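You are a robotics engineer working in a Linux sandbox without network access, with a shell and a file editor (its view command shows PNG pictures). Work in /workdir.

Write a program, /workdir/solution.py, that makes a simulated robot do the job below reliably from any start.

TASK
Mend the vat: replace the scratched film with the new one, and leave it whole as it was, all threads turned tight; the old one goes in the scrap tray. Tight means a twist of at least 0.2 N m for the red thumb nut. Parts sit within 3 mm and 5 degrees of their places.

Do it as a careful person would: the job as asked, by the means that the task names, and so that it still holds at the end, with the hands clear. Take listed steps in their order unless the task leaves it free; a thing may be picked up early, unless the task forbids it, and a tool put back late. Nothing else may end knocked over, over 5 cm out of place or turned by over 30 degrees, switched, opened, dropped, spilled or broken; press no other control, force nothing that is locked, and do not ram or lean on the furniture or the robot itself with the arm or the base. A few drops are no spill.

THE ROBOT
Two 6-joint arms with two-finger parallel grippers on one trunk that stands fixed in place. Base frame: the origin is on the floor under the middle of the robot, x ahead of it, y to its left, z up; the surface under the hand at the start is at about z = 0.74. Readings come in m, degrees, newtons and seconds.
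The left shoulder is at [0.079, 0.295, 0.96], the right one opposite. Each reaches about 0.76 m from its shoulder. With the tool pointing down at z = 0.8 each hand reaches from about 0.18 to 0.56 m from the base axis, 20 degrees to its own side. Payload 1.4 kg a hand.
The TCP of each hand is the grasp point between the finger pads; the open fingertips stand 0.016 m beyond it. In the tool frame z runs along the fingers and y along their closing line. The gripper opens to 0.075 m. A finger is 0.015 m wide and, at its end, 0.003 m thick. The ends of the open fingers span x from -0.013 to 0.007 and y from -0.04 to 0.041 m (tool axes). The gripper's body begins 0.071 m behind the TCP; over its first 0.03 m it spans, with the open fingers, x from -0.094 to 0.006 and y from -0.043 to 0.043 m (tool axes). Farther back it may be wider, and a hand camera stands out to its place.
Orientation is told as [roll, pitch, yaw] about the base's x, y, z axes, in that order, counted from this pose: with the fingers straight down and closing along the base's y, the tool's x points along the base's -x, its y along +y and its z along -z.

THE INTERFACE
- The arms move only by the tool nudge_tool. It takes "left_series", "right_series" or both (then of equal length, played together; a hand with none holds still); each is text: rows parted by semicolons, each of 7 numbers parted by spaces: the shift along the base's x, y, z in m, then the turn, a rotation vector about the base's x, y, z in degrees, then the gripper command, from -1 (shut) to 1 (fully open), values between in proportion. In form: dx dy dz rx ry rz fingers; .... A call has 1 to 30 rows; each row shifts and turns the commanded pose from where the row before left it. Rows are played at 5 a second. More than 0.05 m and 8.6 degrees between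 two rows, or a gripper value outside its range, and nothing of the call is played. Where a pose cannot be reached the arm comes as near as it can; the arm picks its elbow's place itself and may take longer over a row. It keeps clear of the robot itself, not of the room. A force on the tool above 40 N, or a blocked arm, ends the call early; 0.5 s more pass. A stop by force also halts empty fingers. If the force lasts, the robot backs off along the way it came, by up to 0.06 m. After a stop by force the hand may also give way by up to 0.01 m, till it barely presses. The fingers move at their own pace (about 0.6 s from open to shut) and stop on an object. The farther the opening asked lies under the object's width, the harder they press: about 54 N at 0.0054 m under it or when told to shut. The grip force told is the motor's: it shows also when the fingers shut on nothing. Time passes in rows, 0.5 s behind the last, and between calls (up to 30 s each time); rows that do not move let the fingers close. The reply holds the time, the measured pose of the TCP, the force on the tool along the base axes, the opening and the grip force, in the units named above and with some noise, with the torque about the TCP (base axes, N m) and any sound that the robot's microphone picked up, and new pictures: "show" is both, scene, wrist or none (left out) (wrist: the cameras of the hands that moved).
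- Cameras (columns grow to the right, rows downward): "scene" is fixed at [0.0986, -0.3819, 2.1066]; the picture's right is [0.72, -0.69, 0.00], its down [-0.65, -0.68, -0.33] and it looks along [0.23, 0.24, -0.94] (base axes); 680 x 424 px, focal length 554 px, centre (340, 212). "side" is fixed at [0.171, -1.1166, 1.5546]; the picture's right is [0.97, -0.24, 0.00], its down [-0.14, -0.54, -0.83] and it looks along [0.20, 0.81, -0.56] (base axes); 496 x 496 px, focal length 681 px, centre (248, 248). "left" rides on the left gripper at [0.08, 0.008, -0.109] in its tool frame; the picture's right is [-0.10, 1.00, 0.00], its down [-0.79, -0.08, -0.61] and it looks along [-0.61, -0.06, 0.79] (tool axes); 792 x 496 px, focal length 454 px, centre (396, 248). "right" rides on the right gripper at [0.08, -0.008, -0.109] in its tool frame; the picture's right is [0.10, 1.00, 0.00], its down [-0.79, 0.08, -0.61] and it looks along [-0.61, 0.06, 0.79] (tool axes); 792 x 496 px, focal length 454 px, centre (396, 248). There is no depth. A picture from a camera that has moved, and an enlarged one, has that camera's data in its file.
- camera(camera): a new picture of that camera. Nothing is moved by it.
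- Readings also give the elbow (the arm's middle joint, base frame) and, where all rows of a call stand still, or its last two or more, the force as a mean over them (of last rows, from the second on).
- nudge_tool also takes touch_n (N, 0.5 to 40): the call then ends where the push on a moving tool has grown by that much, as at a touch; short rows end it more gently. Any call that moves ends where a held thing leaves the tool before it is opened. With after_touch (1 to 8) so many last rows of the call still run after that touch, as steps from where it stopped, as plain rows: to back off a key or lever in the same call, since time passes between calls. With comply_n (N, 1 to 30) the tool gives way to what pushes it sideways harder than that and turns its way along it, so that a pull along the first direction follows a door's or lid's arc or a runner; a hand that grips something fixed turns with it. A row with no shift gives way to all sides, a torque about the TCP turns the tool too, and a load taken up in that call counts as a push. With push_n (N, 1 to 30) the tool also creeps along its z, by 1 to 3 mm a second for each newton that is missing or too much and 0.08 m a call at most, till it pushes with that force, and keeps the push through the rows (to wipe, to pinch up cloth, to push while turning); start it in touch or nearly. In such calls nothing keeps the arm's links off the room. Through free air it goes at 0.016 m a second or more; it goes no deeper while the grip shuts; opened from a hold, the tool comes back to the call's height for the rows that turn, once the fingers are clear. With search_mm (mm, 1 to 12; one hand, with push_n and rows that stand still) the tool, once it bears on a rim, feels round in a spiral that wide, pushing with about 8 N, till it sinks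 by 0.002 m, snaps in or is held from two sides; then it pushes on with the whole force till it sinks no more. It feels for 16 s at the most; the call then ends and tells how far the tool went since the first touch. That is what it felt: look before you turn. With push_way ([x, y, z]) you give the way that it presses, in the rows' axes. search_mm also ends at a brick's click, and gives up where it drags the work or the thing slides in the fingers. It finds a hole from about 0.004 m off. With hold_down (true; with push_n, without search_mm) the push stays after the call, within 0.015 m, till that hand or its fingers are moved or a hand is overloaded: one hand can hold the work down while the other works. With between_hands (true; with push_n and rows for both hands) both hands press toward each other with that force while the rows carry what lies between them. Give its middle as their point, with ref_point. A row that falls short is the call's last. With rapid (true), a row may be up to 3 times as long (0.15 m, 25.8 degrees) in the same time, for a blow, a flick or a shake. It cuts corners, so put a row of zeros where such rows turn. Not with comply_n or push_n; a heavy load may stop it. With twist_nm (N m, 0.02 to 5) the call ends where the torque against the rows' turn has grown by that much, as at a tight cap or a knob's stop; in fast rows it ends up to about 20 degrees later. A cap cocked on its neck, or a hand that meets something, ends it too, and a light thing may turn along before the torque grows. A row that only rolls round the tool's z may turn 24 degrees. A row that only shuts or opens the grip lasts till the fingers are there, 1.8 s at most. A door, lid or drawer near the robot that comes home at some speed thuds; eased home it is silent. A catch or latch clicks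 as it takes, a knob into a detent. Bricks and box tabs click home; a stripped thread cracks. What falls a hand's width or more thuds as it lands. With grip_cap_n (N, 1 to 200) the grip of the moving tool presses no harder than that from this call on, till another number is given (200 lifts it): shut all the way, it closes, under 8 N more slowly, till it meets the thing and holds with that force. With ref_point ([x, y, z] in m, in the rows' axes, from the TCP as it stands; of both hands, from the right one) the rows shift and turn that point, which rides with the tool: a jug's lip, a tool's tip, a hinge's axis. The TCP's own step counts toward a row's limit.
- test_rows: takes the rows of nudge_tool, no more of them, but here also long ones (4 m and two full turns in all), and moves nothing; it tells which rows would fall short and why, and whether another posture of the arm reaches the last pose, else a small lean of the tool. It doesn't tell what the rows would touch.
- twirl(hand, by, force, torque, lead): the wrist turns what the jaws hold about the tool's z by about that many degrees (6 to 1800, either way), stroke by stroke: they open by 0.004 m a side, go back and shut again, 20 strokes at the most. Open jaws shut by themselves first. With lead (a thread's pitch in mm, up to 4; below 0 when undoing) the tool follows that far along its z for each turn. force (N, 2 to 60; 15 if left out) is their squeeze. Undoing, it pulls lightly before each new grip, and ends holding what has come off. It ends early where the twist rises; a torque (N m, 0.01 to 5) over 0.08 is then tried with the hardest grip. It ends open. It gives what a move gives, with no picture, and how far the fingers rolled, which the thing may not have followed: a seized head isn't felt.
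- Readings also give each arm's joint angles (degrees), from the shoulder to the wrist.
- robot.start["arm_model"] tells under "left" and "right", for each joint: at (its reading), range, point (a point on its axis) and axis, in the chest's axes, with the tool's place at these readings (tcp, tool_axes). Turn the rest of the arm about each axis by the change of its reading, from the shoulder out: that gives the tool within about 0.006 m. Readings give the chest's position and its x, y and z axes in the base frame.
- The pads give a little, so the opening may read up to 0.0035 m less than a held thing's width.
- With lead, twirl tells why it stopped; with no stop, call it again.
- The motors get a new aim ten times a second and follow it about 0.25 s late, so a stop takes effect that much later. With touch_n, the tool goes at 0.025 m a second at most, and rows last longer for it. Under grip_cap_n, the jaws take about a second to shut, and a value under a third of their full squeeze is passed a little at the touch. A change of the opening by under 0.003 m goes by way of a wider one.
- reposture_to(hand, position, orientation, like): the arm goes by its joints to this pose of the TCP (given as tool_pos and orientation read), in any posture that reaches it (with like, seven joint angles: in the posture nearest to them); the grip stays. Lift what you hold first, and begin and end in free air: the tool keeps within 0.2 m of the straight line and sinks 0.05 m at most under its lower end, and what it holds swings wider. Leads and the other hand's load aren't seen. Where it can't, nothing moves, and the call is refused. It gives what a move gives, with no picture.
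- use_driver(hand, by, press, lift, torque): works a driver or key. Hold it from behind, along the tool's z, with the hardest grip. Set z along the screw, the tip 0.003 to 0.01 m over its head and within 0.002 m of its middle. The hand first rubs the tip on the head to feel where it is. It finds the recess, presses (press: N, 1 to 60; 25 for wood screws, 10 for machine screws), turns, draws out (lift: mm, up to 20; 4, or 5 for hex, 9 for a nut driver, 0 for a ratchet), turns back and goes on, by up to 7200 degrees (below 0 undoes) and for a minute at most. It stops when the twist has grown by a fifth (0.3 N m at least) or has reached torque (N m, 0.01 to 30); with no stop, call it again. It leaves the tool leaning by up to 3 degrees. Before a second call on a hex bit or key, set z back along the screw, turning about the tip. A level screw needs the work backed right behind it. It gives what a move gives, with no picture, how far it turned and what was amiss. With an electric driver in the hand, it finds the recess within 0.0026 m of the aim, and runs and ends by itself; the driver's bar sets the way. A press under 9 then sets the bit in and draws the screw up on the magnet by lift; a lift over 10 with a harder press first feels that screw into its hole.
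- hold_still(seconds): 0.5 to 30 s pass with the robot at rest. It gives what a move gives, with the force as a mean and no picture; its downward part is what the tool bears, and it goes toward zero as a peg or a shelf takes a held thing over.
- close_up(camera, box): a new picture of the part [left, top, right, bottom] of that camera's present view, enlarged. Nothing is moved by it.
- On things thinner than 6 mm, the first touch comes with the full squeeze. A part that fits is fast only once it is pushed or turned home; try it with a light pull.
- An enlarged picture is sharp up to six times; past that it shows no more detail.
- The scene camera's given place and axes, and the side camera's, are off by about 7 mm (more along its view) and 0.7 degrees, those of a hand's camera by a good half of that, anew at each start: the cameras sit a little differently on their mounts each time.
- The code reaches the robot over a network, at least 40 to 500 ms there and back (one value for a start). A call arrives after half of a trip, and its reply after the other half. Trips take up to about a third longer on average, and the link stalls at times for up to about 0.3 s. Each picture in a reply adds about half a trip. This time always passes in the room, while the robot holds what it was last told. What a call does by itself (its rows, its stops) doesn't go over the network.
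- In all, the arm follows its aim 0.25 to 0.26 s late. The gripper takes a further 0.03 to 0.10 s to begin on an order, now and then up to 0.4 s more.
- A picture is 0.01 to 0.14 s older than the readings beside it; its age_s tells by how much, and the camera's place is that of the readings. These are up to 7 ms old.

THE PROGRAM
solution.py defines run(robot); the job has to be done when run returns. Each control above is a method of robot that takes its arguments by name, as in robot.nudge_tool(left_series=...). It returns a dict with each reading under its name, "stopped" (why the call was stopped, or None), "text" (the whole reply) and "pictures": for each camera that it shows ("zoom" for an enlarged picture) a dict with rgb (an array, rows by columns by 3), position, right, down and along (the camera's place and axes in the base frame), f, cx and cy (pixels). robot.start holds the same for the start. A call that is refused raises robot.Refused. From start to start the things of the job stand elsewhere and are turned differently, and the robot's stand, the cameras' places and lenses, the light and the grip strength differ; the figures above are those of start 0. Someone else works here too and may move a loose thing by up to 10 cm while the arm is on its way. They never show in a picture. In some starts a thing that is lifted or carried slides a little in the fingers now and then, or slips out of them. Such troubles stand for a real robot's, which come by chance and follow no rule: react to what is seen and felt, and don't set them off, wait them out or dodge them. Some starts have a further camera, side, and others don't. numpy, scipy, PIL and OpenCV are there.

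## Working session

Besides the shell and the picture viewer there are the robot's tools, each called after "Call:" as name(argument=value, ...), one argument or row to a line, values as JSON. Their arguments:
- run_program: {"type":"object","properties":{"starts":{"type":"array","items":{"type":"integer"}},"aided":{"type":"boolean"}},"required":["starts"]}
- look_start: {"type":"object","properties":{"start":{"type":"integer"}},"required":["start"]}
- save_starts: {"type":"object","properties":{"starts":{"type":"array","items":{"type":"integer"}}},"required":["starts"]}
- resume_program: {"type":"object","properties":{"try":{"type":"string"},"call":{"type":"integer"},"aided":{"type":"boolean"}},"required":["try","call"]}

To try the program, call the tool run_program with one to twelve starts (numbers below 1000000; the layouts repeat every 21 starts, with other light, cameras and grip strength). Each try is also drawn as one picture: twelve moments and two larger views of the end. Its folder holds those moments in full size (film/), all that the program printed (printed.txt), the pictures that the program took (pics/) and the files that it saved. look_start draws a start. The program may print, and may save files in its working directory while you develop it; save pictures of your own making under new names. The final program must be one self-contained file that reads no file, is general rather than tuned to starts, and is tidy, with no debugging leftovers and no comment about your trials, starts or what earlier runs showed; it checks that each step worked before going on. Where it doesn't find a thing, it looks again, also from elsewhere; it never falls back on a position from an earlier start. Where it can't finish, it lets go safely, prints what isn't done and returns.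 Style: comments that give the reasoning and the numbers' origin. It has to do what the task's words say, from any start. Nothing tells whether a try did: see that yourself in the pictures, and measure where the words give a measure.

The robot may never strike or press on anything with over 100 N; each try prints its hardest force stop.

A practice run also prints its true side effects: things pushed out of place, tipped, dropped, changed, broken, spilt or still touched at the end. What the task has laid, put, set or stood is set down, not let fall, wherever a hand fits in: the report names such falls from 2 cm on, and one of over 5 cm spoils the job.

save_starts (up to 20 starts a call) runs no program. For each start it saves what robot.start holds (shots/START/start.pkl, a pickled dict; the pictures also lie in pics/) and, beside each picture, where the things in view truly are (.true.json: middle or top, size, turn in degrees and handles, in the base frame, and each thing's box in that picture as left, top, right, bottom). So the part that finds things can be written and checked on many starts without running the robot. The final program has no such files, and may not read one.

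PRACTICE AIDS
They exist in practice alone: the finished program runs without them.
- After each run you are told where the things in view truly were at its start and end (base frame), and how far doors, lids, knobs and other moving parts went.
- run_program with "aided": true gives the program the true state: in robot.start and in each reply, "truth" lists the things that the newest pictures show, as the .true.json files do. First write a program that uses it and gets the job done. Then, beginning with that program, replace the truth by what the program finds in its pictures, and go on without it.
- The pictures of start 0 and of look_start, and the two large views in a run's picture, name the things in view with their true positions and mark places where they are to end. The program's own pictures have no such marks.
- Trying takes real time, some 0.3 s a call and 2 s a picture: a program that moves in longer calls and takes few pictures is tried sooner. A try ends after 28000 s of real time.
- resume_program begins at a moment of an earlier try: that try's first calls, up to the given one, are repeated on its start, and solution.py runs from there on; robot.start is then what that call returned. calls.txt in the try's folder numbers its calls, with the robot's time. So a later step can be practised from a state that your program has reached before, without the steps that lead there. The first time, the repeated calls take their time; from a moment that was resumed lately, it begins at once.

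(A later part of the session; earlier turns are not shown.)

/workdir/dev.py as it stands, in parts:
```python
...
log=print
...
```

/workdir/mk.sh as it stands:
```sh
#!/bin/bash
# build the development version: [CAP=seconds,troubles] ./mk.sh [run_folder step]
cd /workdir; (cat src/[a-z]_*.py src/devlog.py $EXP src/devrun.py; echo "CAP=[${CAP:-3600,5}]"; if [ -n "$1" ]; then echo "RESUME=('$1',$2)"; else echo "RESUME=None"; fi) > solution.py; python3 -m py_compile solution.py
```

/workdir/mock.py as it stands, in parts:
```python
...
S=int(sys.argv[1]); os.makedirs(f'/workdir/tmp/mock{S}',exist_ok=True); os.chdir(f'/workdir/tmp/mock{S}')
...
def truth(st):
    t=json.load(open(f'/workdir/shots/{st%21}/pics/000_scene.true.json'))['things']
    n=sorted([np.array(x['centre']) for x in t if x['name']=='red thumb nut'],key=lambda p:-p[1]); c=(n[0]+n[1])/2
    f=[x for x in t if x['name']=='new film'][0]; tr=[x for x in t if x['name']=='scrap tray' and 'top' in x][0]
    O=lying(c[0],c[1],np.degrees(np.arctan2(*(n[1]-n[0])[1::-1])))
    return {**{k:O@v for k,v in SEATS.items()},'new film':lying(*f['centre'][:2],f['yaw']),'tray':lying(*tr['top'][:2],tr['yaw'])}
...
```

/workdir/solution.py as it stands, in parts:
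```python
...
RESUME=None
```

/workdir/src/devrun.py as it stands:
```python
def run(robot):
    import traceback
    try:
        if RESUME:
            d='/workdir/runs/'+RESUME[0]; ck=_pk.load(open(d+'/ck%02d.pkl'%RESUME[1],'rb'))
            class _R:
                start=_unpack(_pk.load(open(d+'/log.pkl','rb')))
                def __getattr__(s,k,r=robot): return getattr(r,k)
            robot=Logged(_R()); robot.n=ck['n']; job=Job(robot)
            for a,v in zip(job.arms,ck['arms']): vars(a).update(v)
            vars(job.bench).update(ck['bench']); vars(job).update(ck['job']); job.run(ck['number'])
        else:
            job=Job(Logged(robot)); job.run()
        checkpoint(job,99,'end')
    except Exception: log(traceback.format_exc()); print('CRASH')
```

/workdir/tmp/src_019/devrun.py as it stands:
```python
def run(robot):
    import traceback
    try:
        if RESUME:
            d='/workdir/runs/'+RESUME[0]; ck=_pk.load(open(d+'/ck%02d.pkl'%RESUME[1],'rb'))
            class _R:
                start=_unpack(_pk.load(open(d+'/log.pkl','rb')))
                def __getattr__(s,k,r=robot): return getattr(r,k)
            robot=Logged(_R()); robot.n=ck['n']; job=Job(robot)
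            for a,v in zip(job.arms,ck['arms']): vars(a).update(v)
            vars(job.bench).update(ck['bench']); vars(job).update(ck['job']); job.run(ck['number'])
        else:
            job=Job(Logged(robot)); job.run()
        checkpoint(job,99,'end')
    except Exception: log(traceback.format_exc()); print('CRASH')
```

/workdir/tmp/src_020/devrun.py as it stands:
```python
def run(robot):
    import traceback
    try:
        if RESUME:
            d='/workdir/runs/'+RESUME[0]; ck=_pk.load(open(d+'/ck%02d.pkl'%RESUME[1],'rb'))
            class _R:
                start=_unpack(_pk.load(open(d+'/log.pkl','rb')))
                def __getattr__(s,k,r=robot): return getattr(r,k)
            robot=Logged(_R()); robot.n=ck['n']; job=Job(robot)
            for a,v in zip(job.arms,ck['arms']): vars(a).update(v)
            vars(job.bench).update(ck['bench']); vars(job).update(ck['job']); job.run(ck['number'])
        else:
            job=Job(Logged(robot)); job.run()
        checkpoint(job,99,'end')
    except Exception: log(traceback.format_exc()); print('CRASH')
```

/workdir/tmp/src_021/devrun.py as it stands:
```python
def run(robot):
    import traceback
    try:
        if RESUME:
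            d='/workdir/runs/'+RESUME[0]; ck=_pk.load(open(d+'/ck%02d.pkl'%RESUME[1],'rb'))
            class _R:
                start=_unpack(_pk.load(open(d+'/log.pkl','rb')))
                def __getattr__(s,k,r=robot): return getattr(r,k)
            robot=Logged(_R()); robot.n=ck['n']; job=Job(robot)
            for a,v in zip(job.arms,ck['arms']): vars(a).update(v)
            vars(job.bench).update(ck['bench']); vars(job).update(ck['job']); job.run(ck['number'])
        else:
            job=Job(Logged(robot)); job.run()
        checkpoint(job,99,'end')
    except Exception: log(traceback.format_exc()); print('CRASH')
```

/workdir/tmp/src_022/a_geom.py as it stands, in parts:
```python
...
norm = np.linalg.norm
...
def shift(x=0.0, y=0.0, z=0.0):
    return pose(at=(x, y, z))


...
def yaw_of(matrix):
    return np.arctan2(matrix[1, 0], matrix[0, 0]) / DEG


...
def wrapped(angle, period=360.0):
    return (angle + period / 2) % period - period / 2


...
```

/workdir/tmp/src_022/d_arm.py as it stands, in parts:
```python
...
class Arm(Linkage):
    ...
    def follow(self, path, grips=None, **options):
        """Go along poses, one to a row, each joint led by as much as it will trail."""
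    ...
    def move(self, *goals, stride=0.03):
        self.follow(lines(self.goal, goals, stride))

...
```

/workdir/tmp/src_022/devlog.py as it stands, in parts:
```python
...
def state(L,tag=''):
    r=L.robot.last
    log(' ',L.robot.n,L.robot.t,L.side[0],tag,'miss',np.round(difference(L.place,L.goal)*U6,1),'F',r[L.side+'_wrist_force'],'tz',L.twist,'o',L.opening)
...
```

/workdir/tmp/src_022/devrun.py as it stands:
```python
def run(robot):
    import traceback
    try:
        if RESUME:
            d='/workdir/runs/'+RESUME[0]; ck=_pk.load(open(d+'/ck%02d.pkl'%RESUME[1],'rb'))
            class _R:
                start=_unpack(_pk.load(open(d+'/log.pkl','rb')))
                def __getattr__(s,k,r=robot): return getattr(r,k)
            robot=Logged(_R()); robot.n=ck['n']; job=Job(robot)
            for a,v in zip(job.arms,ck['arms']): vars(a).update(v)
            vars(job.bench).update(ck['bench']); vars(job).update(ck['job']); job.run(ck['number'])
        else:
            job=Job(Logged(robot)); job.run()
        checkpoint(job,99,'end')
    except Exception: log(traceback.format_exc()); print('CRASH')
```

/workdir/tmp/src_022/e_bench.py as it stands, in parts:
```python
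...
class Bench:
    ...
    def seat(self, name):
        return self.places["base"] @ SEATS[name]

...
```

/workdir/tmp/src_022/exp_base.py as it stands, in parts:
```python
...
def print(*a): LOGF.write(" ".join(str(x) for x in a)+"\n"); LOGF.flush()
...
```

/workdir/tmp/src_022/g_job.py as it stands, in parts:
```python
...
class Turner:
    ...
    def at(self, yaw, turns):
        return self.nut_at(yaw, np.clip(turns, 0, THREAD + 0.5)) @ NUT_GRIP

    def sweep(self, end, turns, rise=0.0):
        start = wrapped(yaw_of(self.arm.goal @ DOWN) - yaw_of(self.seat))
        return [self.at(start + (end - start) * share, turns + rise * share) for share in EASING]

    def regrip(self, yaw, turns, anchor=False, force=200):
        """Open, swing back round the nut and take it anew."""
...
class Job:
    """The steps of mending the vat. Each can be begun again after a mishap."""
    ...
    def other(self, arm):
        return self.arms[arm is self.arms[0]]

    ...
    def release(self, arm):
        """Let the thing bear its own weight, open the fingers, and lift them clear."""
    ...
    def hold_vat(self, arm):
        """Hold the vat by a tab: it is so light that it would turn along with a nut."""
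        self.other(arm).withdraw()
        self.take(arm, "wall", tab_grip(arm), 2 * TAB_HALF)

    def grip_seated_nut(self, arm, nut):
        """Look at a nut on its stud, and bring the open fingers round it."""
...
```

```bash
cd /workdir && for s in 15 12 14; do python3 - $s <<'E' | cut -c1-1800
import sys,re
o=[]
for l in open(f'/workdir/runs/016_start{sys.argv[1]}/out.txt'):
    if l.startswith('VAR'): o.append(l.strip())
    m=re.match(r'NUT ?(\w*) \[.*?, .*?, (.*?)\] (\S+) (\d+) vat \[.*?\] (\S+)',l)
    if m: o.append('<%s z%d y%d>'%(m[1],round(float(m[2])*1000)-800,float(m[3])-float(m[5])))
    m=re.match(r'\d+ \S+ (.*?) (real \d+ )?miss .*F \[.*?\] \[(.*?)\]',l)
    if m: o.append('%s:%s'%(m[1].replace('turned ',''),m[3].split()[-1].replace('0.','.')))
print(*o)
E
done; sed -n '/^def run/,$p' runs/016_start15/solution.py | head -70
```

```text
VAR 5 1 0 1.0:-.04 < z6 y-1> 1.5:-.03 2.0:-.02 2.5:.08 < z8 y177> 3.0:.01 3.5:.01 4.0:.02 < z9 y-4> 4.5:.01 5.0:. pull:-.03 <pulled z10 y-4> down:-.01 <down z10 y-4> started:.01 < z10 y177> <released z10 y176> in 4.0:.05 < z9 y-2> in 3.5:.04 in 3.0:.06 in 2.5:.03 < z8 y183> in 2.0:.03 in 1.5:.04 in 1.0:.07 < z6 y10> in 0.5:.03 in 0.0:-.14 < z5 y14> <final z5 y14> 57:.22 < z5 y13> 54:.28 < z5 y10> 51:.37 < z5 y7> 48:.38 < z5 y4> 45:.36 < z5 y1> 42:.66 < z5 y0> 39:.81 < z5 y0> 36:.62 < z5 y0> 33:.56 < z5 y0> 30:.56 < z5 y0> 27:.55 < z5 y0> 24:.31 < z5 y0> 21:.34 < z5 y0> 18:.44 < z5 y0> 15:.48 < z5 y0> 12:.49 < z5 y0>
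VAR 7 1.5 0 1.0:. < z6 y-1> 1.5:-.04 2.0:.05 2.5:-.04 < z8 y176> 3.0:-.03 3.5:-.05 4.0:-.03 < z9 y-8> 4.5:-.04 5.0:.02 5.5:.02 < z11 y167> 6.0:.01 < z11 y-15> 6.5:.01 < z12 y165> 7.0:.01 < z13 y-17> pull:.01 <pulled z20 y-17> down:-.02 <down z11 y-17> started:-.01 < z11 y163> <released z11 y163> in 6.0:-.01 < z10 y-16> in 5.5:-.01 in 5.0:.04 in 4.5:.01 < z9 y164> in 4.0:.03 in 3.5:.01 in 3.0:.02 < z7 y-17> in 2.5:. in 2.0:-.04 in 1.5:.03 < z6 y163> in 1.0:-.17 < z5 y-6> in 0.5:-.17 < z5 y-5> in 0.0:-.16 < z5 y5> <final z5 y6> 57:.06 < z5 y4> 54:.13 < z5 y1> 51:.12 < z5 y-2> 48:.22 < z5 y-4> 45:.21 < z5 y-7> 42:.3 < z5 y-9> 39:.28 < z5 y-12> 36:.31 < z5 y-15> 33:.32 < z5 y-18> 30:.33 < z5 y-18> 27:.44 < z5 y-18> 24:.52 < z5 y-18> 21:.77 < z5 y-18> 18:.69 < z5 y-18> 15:.71 < z5 y-18> 12:.67 < z5 y-18>
VAR 6 1 0 1.0:-.04 < z6 y1> 1.5:.02 2.0:-.05 2.5:-.05 < z8 y180> 3.0:-.05 3.5:.01 4.0:-.01 < z9 y0> 4.5:.05 5.0:. 5.5:-.03 < z11 y179> 6.0:-.03 < z11 y-2> pull:-.03 <pulled z12 y-2> down:-.02 <down z11 y-2> started:.02 < z11 y179> <released z11 y179> in 5.0:.03 < z10 y0> in 4.5:.03 in 4.0:-.02 in 3.5:.01 < z9 y188> in 3.0:.03 in 2.5:.01 in 2.0:. < z7 y15> in 1.5:-.02 in 1.0:.04 in 0.5:.01 < z6 y228> in 0.0:-.02 < z6 y63> in 0.0:-.08 < z5 y13> <final z5 y13> 57:.24 < z5 y12> 54:.27 < z5 y9> 51:.29 < z5 y7> 48:.3 < z5 y4> 45:.3 < z5 y1> 42:.65 < z5 y0> 39:.63 < z6 y-1> 36:.61 < z5 y0> 33:.59 < z5 y0> 30:.61 < z5 y0> 27:.29 < z5 y-1> 24:.29 < z5 y-1> 21:.41 < z5 y-1> 18:.41 < z5 y-1> 15:.61 < z5 y0> 12:.85 < z5 y0>
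def run(robot):
    import traceback
    try: run1(robot)
    except Exception: log(traceback.format_exc())
def run1(robot):
    robot=Logged(robot)
    x0=[x for x in things(robot.start) if x['name']=='vat wall'][0]['centre'][0]
    turns,off,cage={.418:(9,0,0),.4:(7,1.5,0),.409:(6,1,0),.399:(5,1,0),.391:(7,3,0)}[min((.418,.4,.409,.399,.391),key=lambda a:abs(a-x0))]; log('VAR',turns,off,cage)
    L,R,O,OR=setup(robot)
    g=lambda:OR@shift(.112,0,.045)@turn(z=180)@turn(y=-35)@DOWN@shift(-.0063,0,-.015)
    R.grip=.044; R.move(shift(z=.045)@g()); OR=relook(R,OR); R.settle(g(),.001); R.set_grip(0)
    nut=lambda: apply(O,(-.102,0,.058+.003+.015)); b=L.bearing(nut()); h=0; d=np.zeros(3)
    def tn(tag=''):
        r=robot.camera(camera='left'); T=things(r); n=max([x for x in T if x['name']=='red thumb nut'],key=lambda x:x['centre'][1]); w=[x for x in T if x['name']=='vat wall' and 'centre' in x][0]
        log('  NUT',tag,n['centre'],n.get('yaw'),n.get('tilt'),'vat',w['centre'],w['yaw'],w['tilt'],'hand',L.place[:3,3]*1000)
    at=lambda a,dz=0: tool_at(nut()+d+(0,0,h+dz-.0145),b+a,12)@shift(0.001,0,-.015)
    L.grip=.036
    L.move(at(-90,.025)); O=relook(L,O); L.settle(at(-90),.0007); L.set_grip(0)
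    L.follow([at(a) for a in np.arange(-82.5,91,7.5)]); h=.0005
    if cage: R.set_grip(.015)
    A=-90+180*np.cumsum([.5,1,1,1,1,1,1,1,.5])/8
    for k in range(turns*2-1):
        L.follow([at(90)]*2+[at(-a) for a in A]+[at(-90)]*3+[at(a,(a+90)/360000) for a in A],[.036]*12+[0]*11,rapid=True); h+=.0005; state(L,'turned %.1f real %.0f'%(h*1000,robot.last['real']))
        if k>9 or k%3==0: tn()
    L.move(at(90,.008),stride=.002); state(L,'pull'); tn('pulled')
    d=np.array([off*.001,0,0]) if turns>=6 else d
    L.settle(at(90,.0105-h) if turns>=6 else at(90)); L.move(at(90,-.004),stride=.001); state(L,'down'); tn('down')
    L.follow([at(-a,-.004) for a in np.arange(-82.5,91,7.5)]); h-=.0005; state(L,'started'); tn()
    L.set_grip(.036,grip_cap_n=20); d=d*0; L.move(at(-90)); tn('released')
    for k in range(22):
        ok=L.follow([at(-90)]*2+[at(a) for a in A]+[at(90)]*2,[.036]*12+[0],rapid=True)
        if L.opening<.02: return
        ok=L.follow([at(-a) for a in A],rapid=True,twist_nm=.15); h=max(0,h-.0005); state(L,'in %.1f real %.0f'%(h*1000,robot.last['real']))
        if k%3==0 or not ok or h==0: tn()
        if h==0 and (not ok or L.torque[2]>.12): break
    R.set_grip(0); L.set_grip(.036,grip_cap_n=200); L.follow([at(a) for a in np.linspace(wrapped(yaw_of(L.goal@DOWN)-b),60,22)]); L.set_grip(0); tn('final')
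    for a in range(57,10,-3):
        L.follow([at(a)]); state(L,a); tn()
        if L.torque[2]>1: break
```

```bash
cd /workdir
python3 - <<'E'
exec(open('/workdir/dev.py').read())
for s in range(21): b=truth(s)['base']; print(s,b[:2,3].round(3)*1000,round(yaw_of(b)),end='; ')
E
cat > src/devexp.py <<'E'
def _nutyaw(job,arm):
    r=job.eyes.robot.last; p=job.bench.seat(arm.side+' nut')[:3,3]
    n=sorted([x for x in r.get('truth',[]) if 'nut' in x['name']],key=lambda x:norm(np.array(x['centre'])-p))
    w=[x for x in r.get('truth',[]) if x['name']=='vat wall']; b=[x for x in r.get('truth',[]) if x['name']=='vat bottom frame'] or w
    return (wrapped(n[0]['yaw']-b[0]['yaw']) if n and w else None), (w[0]['foot_top_z'] if w else '?')
_Z={}
def _work(job,arm,ops):
    """ops: list of (target undone turns, step degrees or 0 for fast)"""
    holder,nut=job.other(arm),arm.side+' nut'; U=job.bench.undone
    job.hold_vat(holder); t=job.grip_seated_nut(arm,nut)
    def sync():
        y=_nutyaw(job,arm)[0]
        if y is not None:
            z=_Z.setdefault(nut,y-360*U[nut]); U[nut]+=wrapped(y-z-360*U[nut])/360
    sync(); yaw=None
    for target,step in ops:
        o=[]; hard=0; sign=np.sign(target-U[nut]); n=0
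        while sign*(target-U[nut])>1.5/360 and hard<1 and n<150:
            n+=1; end=t.high if sign>0 else t.low
            if yaw is None or abs(end-yaw)<3:
                yaw=t.low if sign>0 else t.high; t.regrip(yaw,U[nut],anchor=True); sync(); o.append('|')
            d=sign*min(abs(end-yaw),abs(target-U[nut])*360,step or 999)
            if step: arm.follow([t.at(yaw+d,U[nut])])
            else: arm.follow(t.sweep(yaw+d,U[nut],d/360),rapid=True)
            yaw+=d; U[nut]+=d/360; sync(); o.append('%d:%d'%(round(U[nut]*360),round(arm.twist*100)))
            hard+=(arm.twist>.55)+.34*(arm.twist>.4)
        log('PROBE',arm.side[0],target,*o,_nutyaw(job,arm)[1])
    job.release(arm); job.release(holder)
_steps=Job.steps
def _more(self):
    s=_steps(self); l,r=self.arms
    w=[x for x in self.eyes.robot.start.get('truth',[]) if x['name']=='vat wall']
    x0=w[0]['centre'][0] if w else .418
    out=[(.12,3),(1,0)]; T=(-.8,5); B=(.15,5)
    V={.418:[(l,out),(r,out+[(.5,0),T]),(l,[(.5,0),T]),(r,[B,T]),(l,[B,T])],
       .400:[(l,[(1,0)]),(r,[(1,0),(.15,0)]),(l,[(.3,0),T]),(r,[T]),(l,[B,T])],
       .409:[(l,[(1,0)]),(r,[(1,0),(.2,0),(0,4)]),(l,[(.2,0),(0,4)]),(r,[(-.1,4)]),(l,[T]),(r,[T,B,T])],
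       .399:[(l,[(3,0)]),(r,[(3,0),(.3,0),T]),(l,[(.5,0),T]),(r,[B,T]),(l,[B,T])],
       .391:[(l,[(.2,4)]),(r,[(.2,4),T]),(l,[T]),(r,[B,T]),(l,[B,T])],
       .473:[(l,[(1,0)]),(r,[T,(.05,3),T]),(l,[(.3,0),T]),(r,[B,T])]}
    k=min(V,key=lambda a:abs(a-x0)); log('PROBE VAR',k)
    return s[:4]+[('work',_work,self,*v) for v in V[k]]
Job.steps=_more
E
EXP=src/devexp.py CAP=2400,3 ./mk.sh; EXP=src/devexp.py timeout 280 python3 mock.py 9 2>&1 | tail -3 | cut -c1-200; grep PROBE tmp/mock9/out.txt | cut -c1-200 | head -20
```

```text
0 [570. 139.] -75; 1 [516. 122.] -36; 2 [499.  91.] -116; 3 [530. 106.] -74; 4 [500. 156.] -100; 5 [537. 239.] -67; 6 [369.  99.] -111; 7 [565. 173.] -87; 8 [491. 100.] -74; 9 [418. 116.] -111; 10 [510. 112.] -41; 11 [473. 178.] -104; 12 [400. 136.] -129; 13 [432. 120.] -56; 14 [409. 141.] -92; 15 [399.  91.] -101; 16 [480.  94.] -116; 17 [520.  15.] -104; 18 [534. 118.] -80; 19 [391. 132.] -115; 20 [506. 138.] -69; The vat is mended.
9 t 560 cpu 35 tests 25 ['base', 'old film', 'ring', 'wall'] {'left nut': np.float64(0.0009302481397431776), 'right nut': np.float64(0.0009861955756385013)} home [0. 0. 0.] tray 322
PROBE VAR 0.418
PROBE l 0.12 | 3:0 6:0 9:0 12:0 15:0 18:0 21:0 24:0 27:0 30:0 33:0 36:0 39:0 42:0 ?
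PROBE l 1 160:0 | 320:0 | 360:0 ?
PROBE r 0.12 | 3:0 6:0 9:0 12:0 15:0 18:0 21:0 24:0 27:0 30:0 33:0 36:0 39:0 42:0 ?
PROBE r 1 200:0 | 360:0 ?
PROBE r 0.5 200:0 | 180:0 ?
PROBE r -0.8 175:0 170:0 165:0 160:0 155:0 150:0 145:0 140:0 135:0 130:0 125:0 120:0 115:0 110:0 105:0 100:0 95:0 90:0 85:0 80:0 75:0 70:0 65:0 60:0 55:0 50:0 45:0 40:0 35:0 30:0 25:0 20:0 15:0 10:0 5
PROBE l 0.5 | 200:0 | 180:0 ?
PROBE l -0.8 175:0 170:0 165:0 160:0 155:0 150:0 145:0 140:0 135:0 130:0 125:0 120:0 115:0 110:0 105:0 100:0 95:0 90:0 85:0 80:0 75:0 70:0 65:0 60:0 55:0 50:0 45:0 40:0 | 35:0 30:0 25:0 20:0 15:0 10:0
PROBE r 0.15 | 5:0 10:0 15:0 20:0 25:0 30:0 35:0 40:0 45:0 50:0 54:0 ?
PROBE r -0.8 49:0 44:0 39:0 34:0 29:0 24:0 19:0 14:25 9:25 4:0 0:60 ?
PROBE l 0.15 | 5:0 10:0 15:0 20:0 25:0 30:0 35:0 40:0 45:0 50:0 54:0 ?
PROBE l -0.8 49:0 44:0 39:0 34:0 29:0 24:0 19:0 14:0 9:25 4:0 0:60 ?
```

```bash
cd /workdir && python3 - <<'E'
s=open('src/devexp.py').read()
s=s.replace("    k=min(V,","    if _RES[0]: return s[:15]+[('work',_work,self,*v) for v in [(l,[(.5,0)]),(r,[(.5,0),(.1,6)]),(l,[(.1,6)]),(r,[(0,4)]),(l,[(0,4)]),(r,[(-.1,4)]),(l,[T]),(r,[T,B,T]),(l,[B,T])]]\n    k=min(V,").replace("_Z={}","_Z={}; _RES=[0]")
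open('src/devexp.py','w').write(s)
s=open('src/devrun.py').read()
s=s.replace("        if RESUME:\n","        if RESUME and robot.start['t']>5:\n            globals().get('_RES',[0])[0]=1\n")
open('src/devrun.py','w').write(s)
E
EXP=src/devexp.py CAP=2400,3 ./mk.sh 022_start72 15; grep "STEP 1[3-6]" runs/022_start72/out.txt; sed -n '1,3p' runs/022_start72/calls.txt | cut -c1-150; wc -l runs/022_start72/calls.txt; tail -1 runs/022_start72/out.txt | cut -c1-100
```

```text
== STEP 13 start the left nut call 408 t 798.8 real 1727
== STEP 14 start the right nut call 433 t 847.2 real 1786
== STEP 15 run the left nut down call 465 t 907.2 real 1852
== STEP 16 screw the right nut tight call 509 t 1005.7 real 2067
1 4.3 s nudge_tool
2 5.2 s reposture_to
3 11.2 s nudge_tool
792 runs/022_start72/calls.txt
== STEP 99 end call 792 t 1472.5 real 3653
```

Call:
run_program(
  starts=[9,12,14,15,19,11],
  aided=true,
)

```text
start 9: the program ran to its end; ended at 560 s after 365 calls; force stops 0; side effects: none; picture: runs/023_start9/film.png
truly, at the start (base frame, m): vat bottom frame middle [0.418, 0.117, 0.774], turned -110.0 degrees; new film middle [0.337, 0.336, 0.745], turned -79.0 degrees; sealing ring middle [0.418, 0.117, 0.765], turned -110.0 degrees; vat wall middle [0.418, 0.117, 0.784], turned -110.0 degrees; red thumb nut middle [0.454, 0.212, 0.805], turned -110.0 degrees; red thumb nut middle [0.382, 0.021, 0.805], turned -110.0 degrees; scratched film middle [0.418, 0.117, 0.755], turned -110.0 degrees; scrap tray top [0.391, -0.204, 0.744], turned -107.0 degrees; scrap tray middle [0.391, -0.204, 0.752], turned -107.0 degrees; vat leaflet middle [0.676, 0.118, 0.873], turned -90.0 degrees
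truly, at the end (base frame, m): vat bottom frame middle [0.416, 0.117, 0.774], turned -111.0 degrees; new film middle [0.337, 0.336, 0.745], turned -79.0 degrees; sealing ring middle [0.416, 0.117, 0.765], turned -111.0 degrees; vat wall middle [0.416, 0.117, 0.784], turned -111.0 degrees; red thumb nut middle [0.452, 0.213, 0.805], turned -111.0 degrees; red thumb nut middle [0.379, 0.022, 0.805], turned -111.0 degrees; scratched film middle [0.416, 0.117, 0.755], turned -111.0 degrees; scrap tray top [0.391, -0.204, 0.744], turned -107.0 degrees; vat leaflet middle [0.676, 0.118, 0.873], turned -90.0 degrees; scrap tray middle [0.391, -0.204, 0.752], turned -107.0 degrees; timbered storey middle [0.44, 0.63, 0.763], turned -98.0 degrees; square keep middle [0.53, 0.63, 0.777], turned -84.0 degrees; keep roof middle [0.35, 0.63, 0.765], turned -86.0 degrees
The vat is mended.

start 12: the program ran to its end; ended at 535 s after 292 calls; force stops 0; side effects: none; picture: runs/023_start12/film.png
truly, at the start (base frame, m): vat bottom frame middle [0.4, 0.135, 0.774], turned -129.0 degrees; new film middle [0.358, 0.355, 0.745], turned -94.0 degrees; sealing ring middle [0.4, 0.135, 0.765], turned -129.0 degrees; vat wall middle [0.4, 0.135, 0.784], turned -129.0 degrees; red thumb nut middle [0.464, 0.215, 0.805], turned -129.0 degrees; red thumb nut middle [0.336, 0.056, 0.805], turned -129.0 degrees; scratched film middle [0.4, 0.135, 0.755], turned -129.0 degrees; scrap tray top [0.366, -0.203, 0.744], turned -63.0 degrees; scrap tray middle [0.366, -0.203, 0.752], turned -63.0 degrees; vat leaflet middle [0.725, 0.153, 0.873], turned -93.0 degrees
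truly, at the end (base frame, m): vat bottom frame middle [0.442, 0.091, 0.774], turned -91.0 degrees; new film middle [0.4, 0.401, 0.745], turned -94.0 degrees; sealing ring middle [0.441, 0.091, 0.765], turned -91.0 degrees; vat wall middle [0.442, 0.091, 0.784], turned -90.0 degrees; red thumb nut middle [0.443, 0.193, 0.805], turned -91.0 degrees; red thumb nut middle [0.441, -0.011, 0.805], turned -91.0 degrees; scratched film middle [0.441, 0.091, 0.755], turned -91.0 degrees; scrap tray middle [0.366, -0.203, 0.752], turned -63.0 degrees; vat leaflet middle [0.725, 0.153, 0.873], turned -93.0 degrees
The vat is mended.

start 14: the program ran to its end; ended at 535 s after 325 calls; force stops 0; side effects: none; picture: runs/023_start14/film.png
truly, at the start (base frame, m): vat bottom frame middle [0.409, 0.141, 0.774], turned -92.0 degrees; new film middle [0.281, 0.365, 0.745], turned -75.0 degrees; sealing ring middle [0.409, 0.141, 0.765], turned -92.0 degrees; vat wall middle [0.409, 0.141, 0.784], turned -92.0 degrees; red thumb nut middle [0.412, 0.243, 0.805], turned -92.0 degrees; red thumb nut middle [0.406, 0.039, 0.805], turned -92.0 degrees; scratched film middle [0.409, 0.141, 0.755], turned -92.0 degrees; scrap tray top [0.372, -0.195, 0.744], turned -69.0 degrees; scrap tray middle [0.372, -0.195, 0.752], turned -69.0 degrees; vat leaflet middle [0.659, 0.166, 0.873], turned -80.0 degrees
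truly, at the end (base frame, m): vat bottom frame middle [0.409, 0.14, 0.774], turned -93.0 degrees; new film middle [0.281, 0.365, 0.745], turned -75.0 degrees; sealing ring middle [0.409, 0.14, 0.765], turned -93.0 degrees; vat wall middle [0.408, 0.141, 0.784], turned -93.0 degrees; red thumb nut middle [0.414, 0.242, 0.805], turned -93.0 degrees; red thumb nut middle [0.403, 0.038, 0.805], turned -93.0 degrees; scratched film middle [0.409, 0.14, 0.755], turned -93.0 degrees; scrap tray top [0.372, -0.195, 0.744], turned -69.0 degrees; vat leaflet middle [0.659, 0.166, 0.873], turned -80.0 degrees; scrap tray middle [0.372, -0.195, 0.752], turned -69.0 degrees; timbered storey middle [0.39, 0.68, 0.763], turned -98.0 degrees; square keep middle [0.48, 0.68, 0.777], turned -84.0 degrees
The vat is mended.

start 15: the program ran to its end; ended at 820 s after 395 calls; force stops 0; side effects: none; picture: runs/023_start15/film.png
truly, at the start (base frame, m): vat bottom frame middle [0.399, 0.091, 0.774], turned -101.0 degrees; new film middle [0.251, 0.304, 0.745], turned -98.0 degrees; sealing ring middle [0.399, 0.091, 0.765], turned -101.0 degrees; vat wall middle [0.399, 0.091, 0.784], turned -101.0 degrees; red thumb nut middle [0.418, 0.191, 0.805], turned -101.0 degrees; red thumb nut middle [0.38, -0.009, 0.805], turned -101.0 degrees; scratched film middle [0.399, 0.091, 0.755], turned -101.0 degrees; scrap tray top [0.399, -0.24, 0.744], turned -98.0 degrees; scrap tray middle [0.399, -0.24, 0.752], turned -98.0 degrees; vat leaflet middle [0.655, -0.002, 0.873], turned -95.0 degrees
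truly, at the end (base frame, m): vat bottom frame middle [0.398, 0.091, 0.774], turned -101.0 degrees; new film middle [0.251, 0.304, 0.745], turned -98.0 degrees; sealing ring middle [0.398, 0.091, 0.765], turned -101.0 degrees; vat wall middle [0.398, 0.092, 0.784], turned -101.0 degrees; red thumb nut middle [0.417, 0.192, 0.805], turned -101.0 degrees; red thumb nut middle [0.379, -0.009, 0.805], turned -101.0 degrees; scratched film middle [0.398, 0.091, 0.755], turned -101.0 degrees; scrap tray top [0.399, -0.24, 0.744], turned -98.0 degrees; scrap tray middle [0.399, -0.24, 0.752], turned -98.0 degrees; vat leaflet middle [0.655, -0.002, 0.873], turned -95.0 degrees
The vat is mended.

start 19: the program ran to its end; ended at 582 s after 337 calls; force stops 0; side effects: none; picture: runs/023_start19/film.png
truly, at the start (base frame, m): vat bottom frame middle [0.392, 0.133, 0.774], turned -115.0 degrees; new film middle [0.312, 0.347, 0.745], turned -84.0 degrees; sealing ring middle [0.392, 0.133, 0.765], turned -115.0 degrees; vat wall middle [0.392, 0.133, 0.784], turned -115.0 degrees; red thumb nut middle [0.434, 0.225, 0.805], turned -115.0 degrees; red thumb nut middle [0.349, 0.04, 0.805], turned -115.0 degrees; scratched film middle [0.392, 0.133, 0.755], turned -115.0 degrees; scrap tray top [0.36, -0.186, 0.744], turned -86.0 degrees; scrap tray middle [0.36, -0.186, 0.752], turned -86.0 degrees; vat leaflet middle [0.667, 0.181, 0.873], turned -95.0 degrees
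truly, at the end (base frame, m): vat bottom frame middle [0.43, 0.122, 0.774], turned -101.0 degrees; new film middle [0.312, 0.347, 0.745], turned -84.0 degrees; sealing ring middle [0.43, 0.122, 0.765], turned -101.0 degrees; vat wall middle [0.43, 0.122, 0.784], turned -101.0 degrees; red thumb nut middle [0.449, 0.222, 0.805], turned -101.0 degrees; red thumb nut middle [0.411, 0.022, 0.805], turned -101.0 degrees; scratched film middle [0.43, 0.122, 0.755], turned -101.0 degrees; scrap tray top [0.36, -0.186, 0.744], turned -86.0 degrees; vat leaflet middle [0.667, 0.181, 0.873], turned -95.0 degrees; scrap tray middle [0.36, -0.186, 0.752], turned -86.0 degrees
The vat is mended.

start 11: the program ran to its end; ended at 524 s after 388 calls; force stops 0; side effects: none; picture: runs/023_start11/film.png
truly, at the start (base frame, m): vat bottom frame middle [0.473, 0.178, 0.774], turned -104.0 degrees; new film middle [0.313, 0.349, 0.745], turned -80.0 degrees; sealing ring middle [0.473, 0.178, 0.765], turned -104.0 degrees; vat wall middle [0.473, 0.178, 0.784], turned -104.0 degrees; red thumb nut middle [0.497, 0.277, 0.805], turned -104.0 degrees; red thumb nut middle [0.448, 0.079, 0.805], turned -104.0 degrees; scratched film middle [0.473, 0.178, 0.755], turned -104.0 degrees; scrap tray top [0.339, -0.27, 0.744], turned -88.0 degrees; scrap tray middle [0.339, -0.27, 0.752], turned -88.0 degrees
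truly, at the end (base frame, m): vat bottom frame middle [0.41, 0.041, 0.774], turned -101.0 degrees; new film middle [0.313, 0.349, 0.745], turned -80.0 degrees; sealing ring middle [0.41, 0.041, 0.765], turned -101.0 degrees; vat wall middle [0.41, 0.041, 0.784], turned -101.0 degrees; red thumb nut middle [0.43, 0.141, 0.805], turned -101.0 degrees; red thumb nut middle [0.39, -0.059, 0.805], turned -101.0 degrees; scratched film middle [0.41, 0.041, 0.755], turned -101.0 degrees; scrap tray top [0.339, -0.27, 0.744], turned -88.0 degrees; scrap tray middle [0.339, -0.27, 0.752], turned -88.0 degrees; vat leaflet middle [0.722, -0.012, 0.873], turned -79.0 degrees
The vat is mended.
```

```bash
cd /workdir; for s in 9 15 19; do grep PROBE runs/023_start$s/out.txt | sed 's/PROBE //' | cut -c1-420; done | head -40
```

```text
VAR 0.418
l 0.12 | 1:-18 4:-27 6:-28 10:-30 13:-27 16:-23 19:-13 22:-10 26:-7 29:-5 32:0 35:-2 38:2 41:-6 43:-2 [0.77, 0.798]
l 1 199:2 | 359:-1 [0.77, 0.798]
r 0.12 | 1:-23 3:-30 6:-26 10:-30 13:-18 16:-18 20:-13 23:-10 26:-4 29:-5 32:1 35:-5 38:-1 41:-6 43:-3 [0.77, 0.798]
r 1 199:0 | 359:0 [0.77, 0.798]
r 0.5 199:2 | 180:5 [0.77, 0.798]
r -0.8 175:1 170:1 165:8 160:-8 155:-3 150:1 146:1 140:0 135:0 130:-1 125:3 120:-1 116:-1 110:-5 105:4 101:3 96:8 91:-2 86:2 80:-1 76:6 71:4 66:2 61:0 56:4 51:-3 46:4 41:-1 36:6 31:2 26:6 22:15 17:14 12:25 8:27 3:24 | 1:27 0:64 [0.77, 0.798]
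l 0.5 | 180:2 [0.77, 0.798]
l -0.8 176:5 170:3 165:-1 160:-1 | 155:-2 150:2 145:1 140:1 135:-1 130:3 125:1 120:-8 115:3 110:0 105:4 100:5 95:4 90:-1 86:2 80:2 75:1 70:4 65:5 60:2 55:7 50:1 45:4 40:3 35:4 30:1 25:7 21:8 17:14 12:25 7:27 2:36 0:67 [0.77, 0.798]
r 0.15 | 3:-34 8:-29 13:-31 18:-15 24:-10 29:-5 34:-4 39:-5 44:-7 50:-7 54:3 [0.77, 0.798]
r -0.8 49:-3 44:-4 39:4 34:1 29:-4 24:8 20:7 15:17 11:22 6:29 2:30 | 0:30 0:63 [0.77, 0.798]
l 0.15 | 3:-27 8:-31 12:-27 18:-23 24:-6 29:-4 35:2 40:-1 45:-3 50:-6 54:-5 [0.77, 0.798]
l -0.8 49:4 44:0 39:0 34:1 29:-3 25:9 20:12 15:22 11:25 7:34 3:33 | 0:33 0:59 [0.77, 0.798]
VAR 0.399
l 3 | 199:-3 | 399:-5 | 598:-3 | 797:-3 | 997:-1 | 1080:-1 [0.77, 0.798]
r 3 | 199:0 | 399:2 | 599:-4 | 799:-4 | 999:0 | 1079:4 [0.77, 0.798]
r 0.3 999:1 | 799:-2 | 599:4 | 399:0 | 200:4 | 109:3 [0.77, 0.798]
r -0.8 104:1 99:-2 94:1 89:0 84:1 79:4 74:-1 69:5 64:4 59:1 54:0 49:2 44:1 39:5 34:4 29:4 24:13 19:15 15:12 10:27 6:23 2:28 | 0:23 -1:49 0:31 0:38 0:66 [0.77, 0.798]
l 0.5 | 880:4 | 681:1 | 481:1 | 282:0 | 180:2 [0.77, 0.798]
l -0.8 175:3 170:0 165:1 160:-4 155:4 150:2 145:3 140:3 135:-1 130:-1 125:3 121:0 116:3 111:3 106:2 101:5 96:7 91:5 86:0 82:2 | 77:6 72:-2 67:3 62:4 57:3 52:2 47:-2 42:4 37:10 32:1 27:8 24:9 19:14 14:19 10:28 5:34 1:41 0:77 [0.77, 0.798]
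r 0.15 | 3:-32 8:-34 13:-26 18:-19 24:-12 29:-4 34:-1 39:-5 45:2 50:-4 54:-4 [0.77, 0.798]
r -0.8 49:-1 44:-1 39:1 34:7 29:1 25:5 20:9 15:18 11:11 6:29 3:36 | 0:37 0:48 0:36 0:32 0:67 [0.77, 0.798]
l 0.15 | 2:-31 7:-28 12:-23 17:-18 23:-13 28:-6 33:-7 38:-5 44:-2 49:-2 53:-1 [0.77, 0.798]
l -0.8 50:2 45:5 40:6 35:0 31:1 26:11 21:13 16:12 12:20 7:32 2:33 | 0:40 0:57 [0.77, 0.798]
VAR 0.391
l 0.2 | 2:-29 6:-34 10:-24 14:-20 19:-17 23:-12 27:-8 32:0 36:2 40:3 44:-5 47:-4 52:-5 55:-4 60:-1 64:-3 68:-5 72:2 [0.77, 0.798]
r 0.2 | 1:-25 5:-16 9:-28 13:-7 17:-19 22:-10 26:-9 30:-5 35:2 38:-4 42:-5 46:0 51:-3 54:-2 58:-2 62:-1 67:1 71:-1 [0.77, 0.798]
r -0.8 66:3 61:1 56:4 51:8 46:0 41:5 36:-2 31:4 26:5 21:11 17:17 12:15 8:30 3:29 | 0:27 -1:38 0:31 0:45 0:62 [0.77, 0.798]
l -0.8 | 67:0 62:6 57:0 52:1 47:-1 42:3 37:3 32:2 27:3 22:3 18:16 13:15 9:30 4:25 -1:34 -1:50 -1:38 -1:66 [0.77, 0.798]
r 0.15 | 1:-31 5:-30 11:-25 16:-20 22:-13 27:2 32:-5 38:5 42:-4 47:-5 52:-1 54:-1 [0.77, 0.798]
r -0.8 50:2 45:4 40:-5 35:1 30:8 25:8 21:8 16:18 11:21 7:23 2:34 | 1:35 0:32 0:39 0:53 0:56 [0.77, 0.798]
l 0.15 | 2:-27 7:-29 12:-25 18:-25 23:-18 29:-2 34:-8 39:-9 44:3 49:-1 54:4 [0.77, 0.798]
l -0.8 50:6 45:5 40:1 36:0 31:3 26:5 21:12 17:18 12:35 8:29 5:29 | 2:26 0:55 0:59 [0.77, 0.798]
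```

```bash
cd /workdir
python3 - <<'E'
s=open('src/devexp.py').read()
i=s.index("    out=[(.12,3)")
s=s[:i]+'''    T=(-.8,6); B=(.15,6); F=(.25,0)
    W=lambda *v:[('work',_work,self,*x) for x in v]; S=lambda *i:[s[k] for k in i]
    slow=W((l,[(1,0)]),(r,[F,T]),(l,[F,T])); probes=W((l,[B,T]),(r,[B,T]))
    V={.418:s[:7]+S(13,14)+slow,
       .400:s[:7]+S(13,14,15,16,17)+probes,
       .409:s[:4]+W((l,[(1.55,0)]),(r,[(1.55,0)]))+S(16,17)+probes,
       .399:s[:8]+S(12,13,14)+slow,
       .391:s[:9]+S(11,12,13,14)+slow,
       .473:s[:15]+W((r,[(1,0)]),(l,[F,T]),(r,[F,T])),
       .480:s[:15]+W((l,[(.15,0)]),(r,[(.15,0),(.03,6)]),(l,[(.03,6),T]),(r,[T])),
       .531:s[:15]+slow,
       .491:s[:15]+slow,
       .506:s[:6]+S(13)+W((l,[F,T,B,T]))}
    k=min(V,key=lambda a:abs(a-x0)); log('PROBE VAR',k)
    if k==.531:
        old=Job.thread_on
        def pressing(self,arm,peck):
            ok=old(self,arm,peck)
            if ok:
                g=arm.goal; arm.move(shift(z=-.025)@g,stride=.004); state(arm,'PROBE pressed'); arm.move(g,stride=.006)
            return ok
        Job.thread_on=pressing
    return V[k]
Job.steps=_more
'''
open('src/devexp.py','w').write(s)
E
EXP=src/devexp.py CAP=4200,4 ./mk.sh; (EXP=src/devexp.py timeout 280 python3 mock.py 19 2>&1 | tail -2 | cut -c1-200) & EXP=src/devexp.py timeout 280 python3 mock.py 3 2>&1 | tail -2 | cut -c1-200; wait; grep -h '!!' runs/02[0-3]*/out.txt | grep -v test_rows | sed -E 's/[-0-9.]+/N/g' | cut -c1-130 | sort | uniq -c | sort -rn | head -12
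```

```text
The vat is mended.
19 t 843 cpu 63 tests 29 ['base', 'old film', 'ring', 'wall'] {'left nut': np.float64(0.0003407941440530004), 'right nut': np.float64(0.0017561937533130249)} home [12. -9.  5.] tray 313
The vat is mended.
3 t 834 cpu 68 tests 29 ['base', 'old film', 'ring', 'wall'] {'left nut': np.float64(0.0011598347128841165), 'right nut': np.float64(0.0018146231649848724)} home [-54. -30. -26.] tray 320
     35 !! N nudge_tool ['stopped:stopped in row N (left hand): the torque grew by the amount asked; the commanded pose is now the measure
     26 !! N nudge_tool ['stopped:stopped in row N (right hand): the torque grew by the amount asked; the commanded pose is now the measur
     11 !! N reposture_to ['stops so far:N']
     11 !! N nudge_tool ["left hand out of reach, approached as far as the arm can:row N (row N: the arm would meet the robot's body; shor
      6 !! N nudge_tool ['left hand out of reach, approached as far as the arm can:row N (row N: the arm would meet the other arm; short b
      3 !! N nudge_tool ['stopped:stopped in row N (left hand): the held thing left the tool; the commanded pose is now the measured one',
      1 !! N nudge_tool ['heard:thud, thud']
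      1 !! N nudge_tool ["stopped:stopped in row N (left hand): the arm was blocked (arm near the robot's body); the commanded pose is now
```

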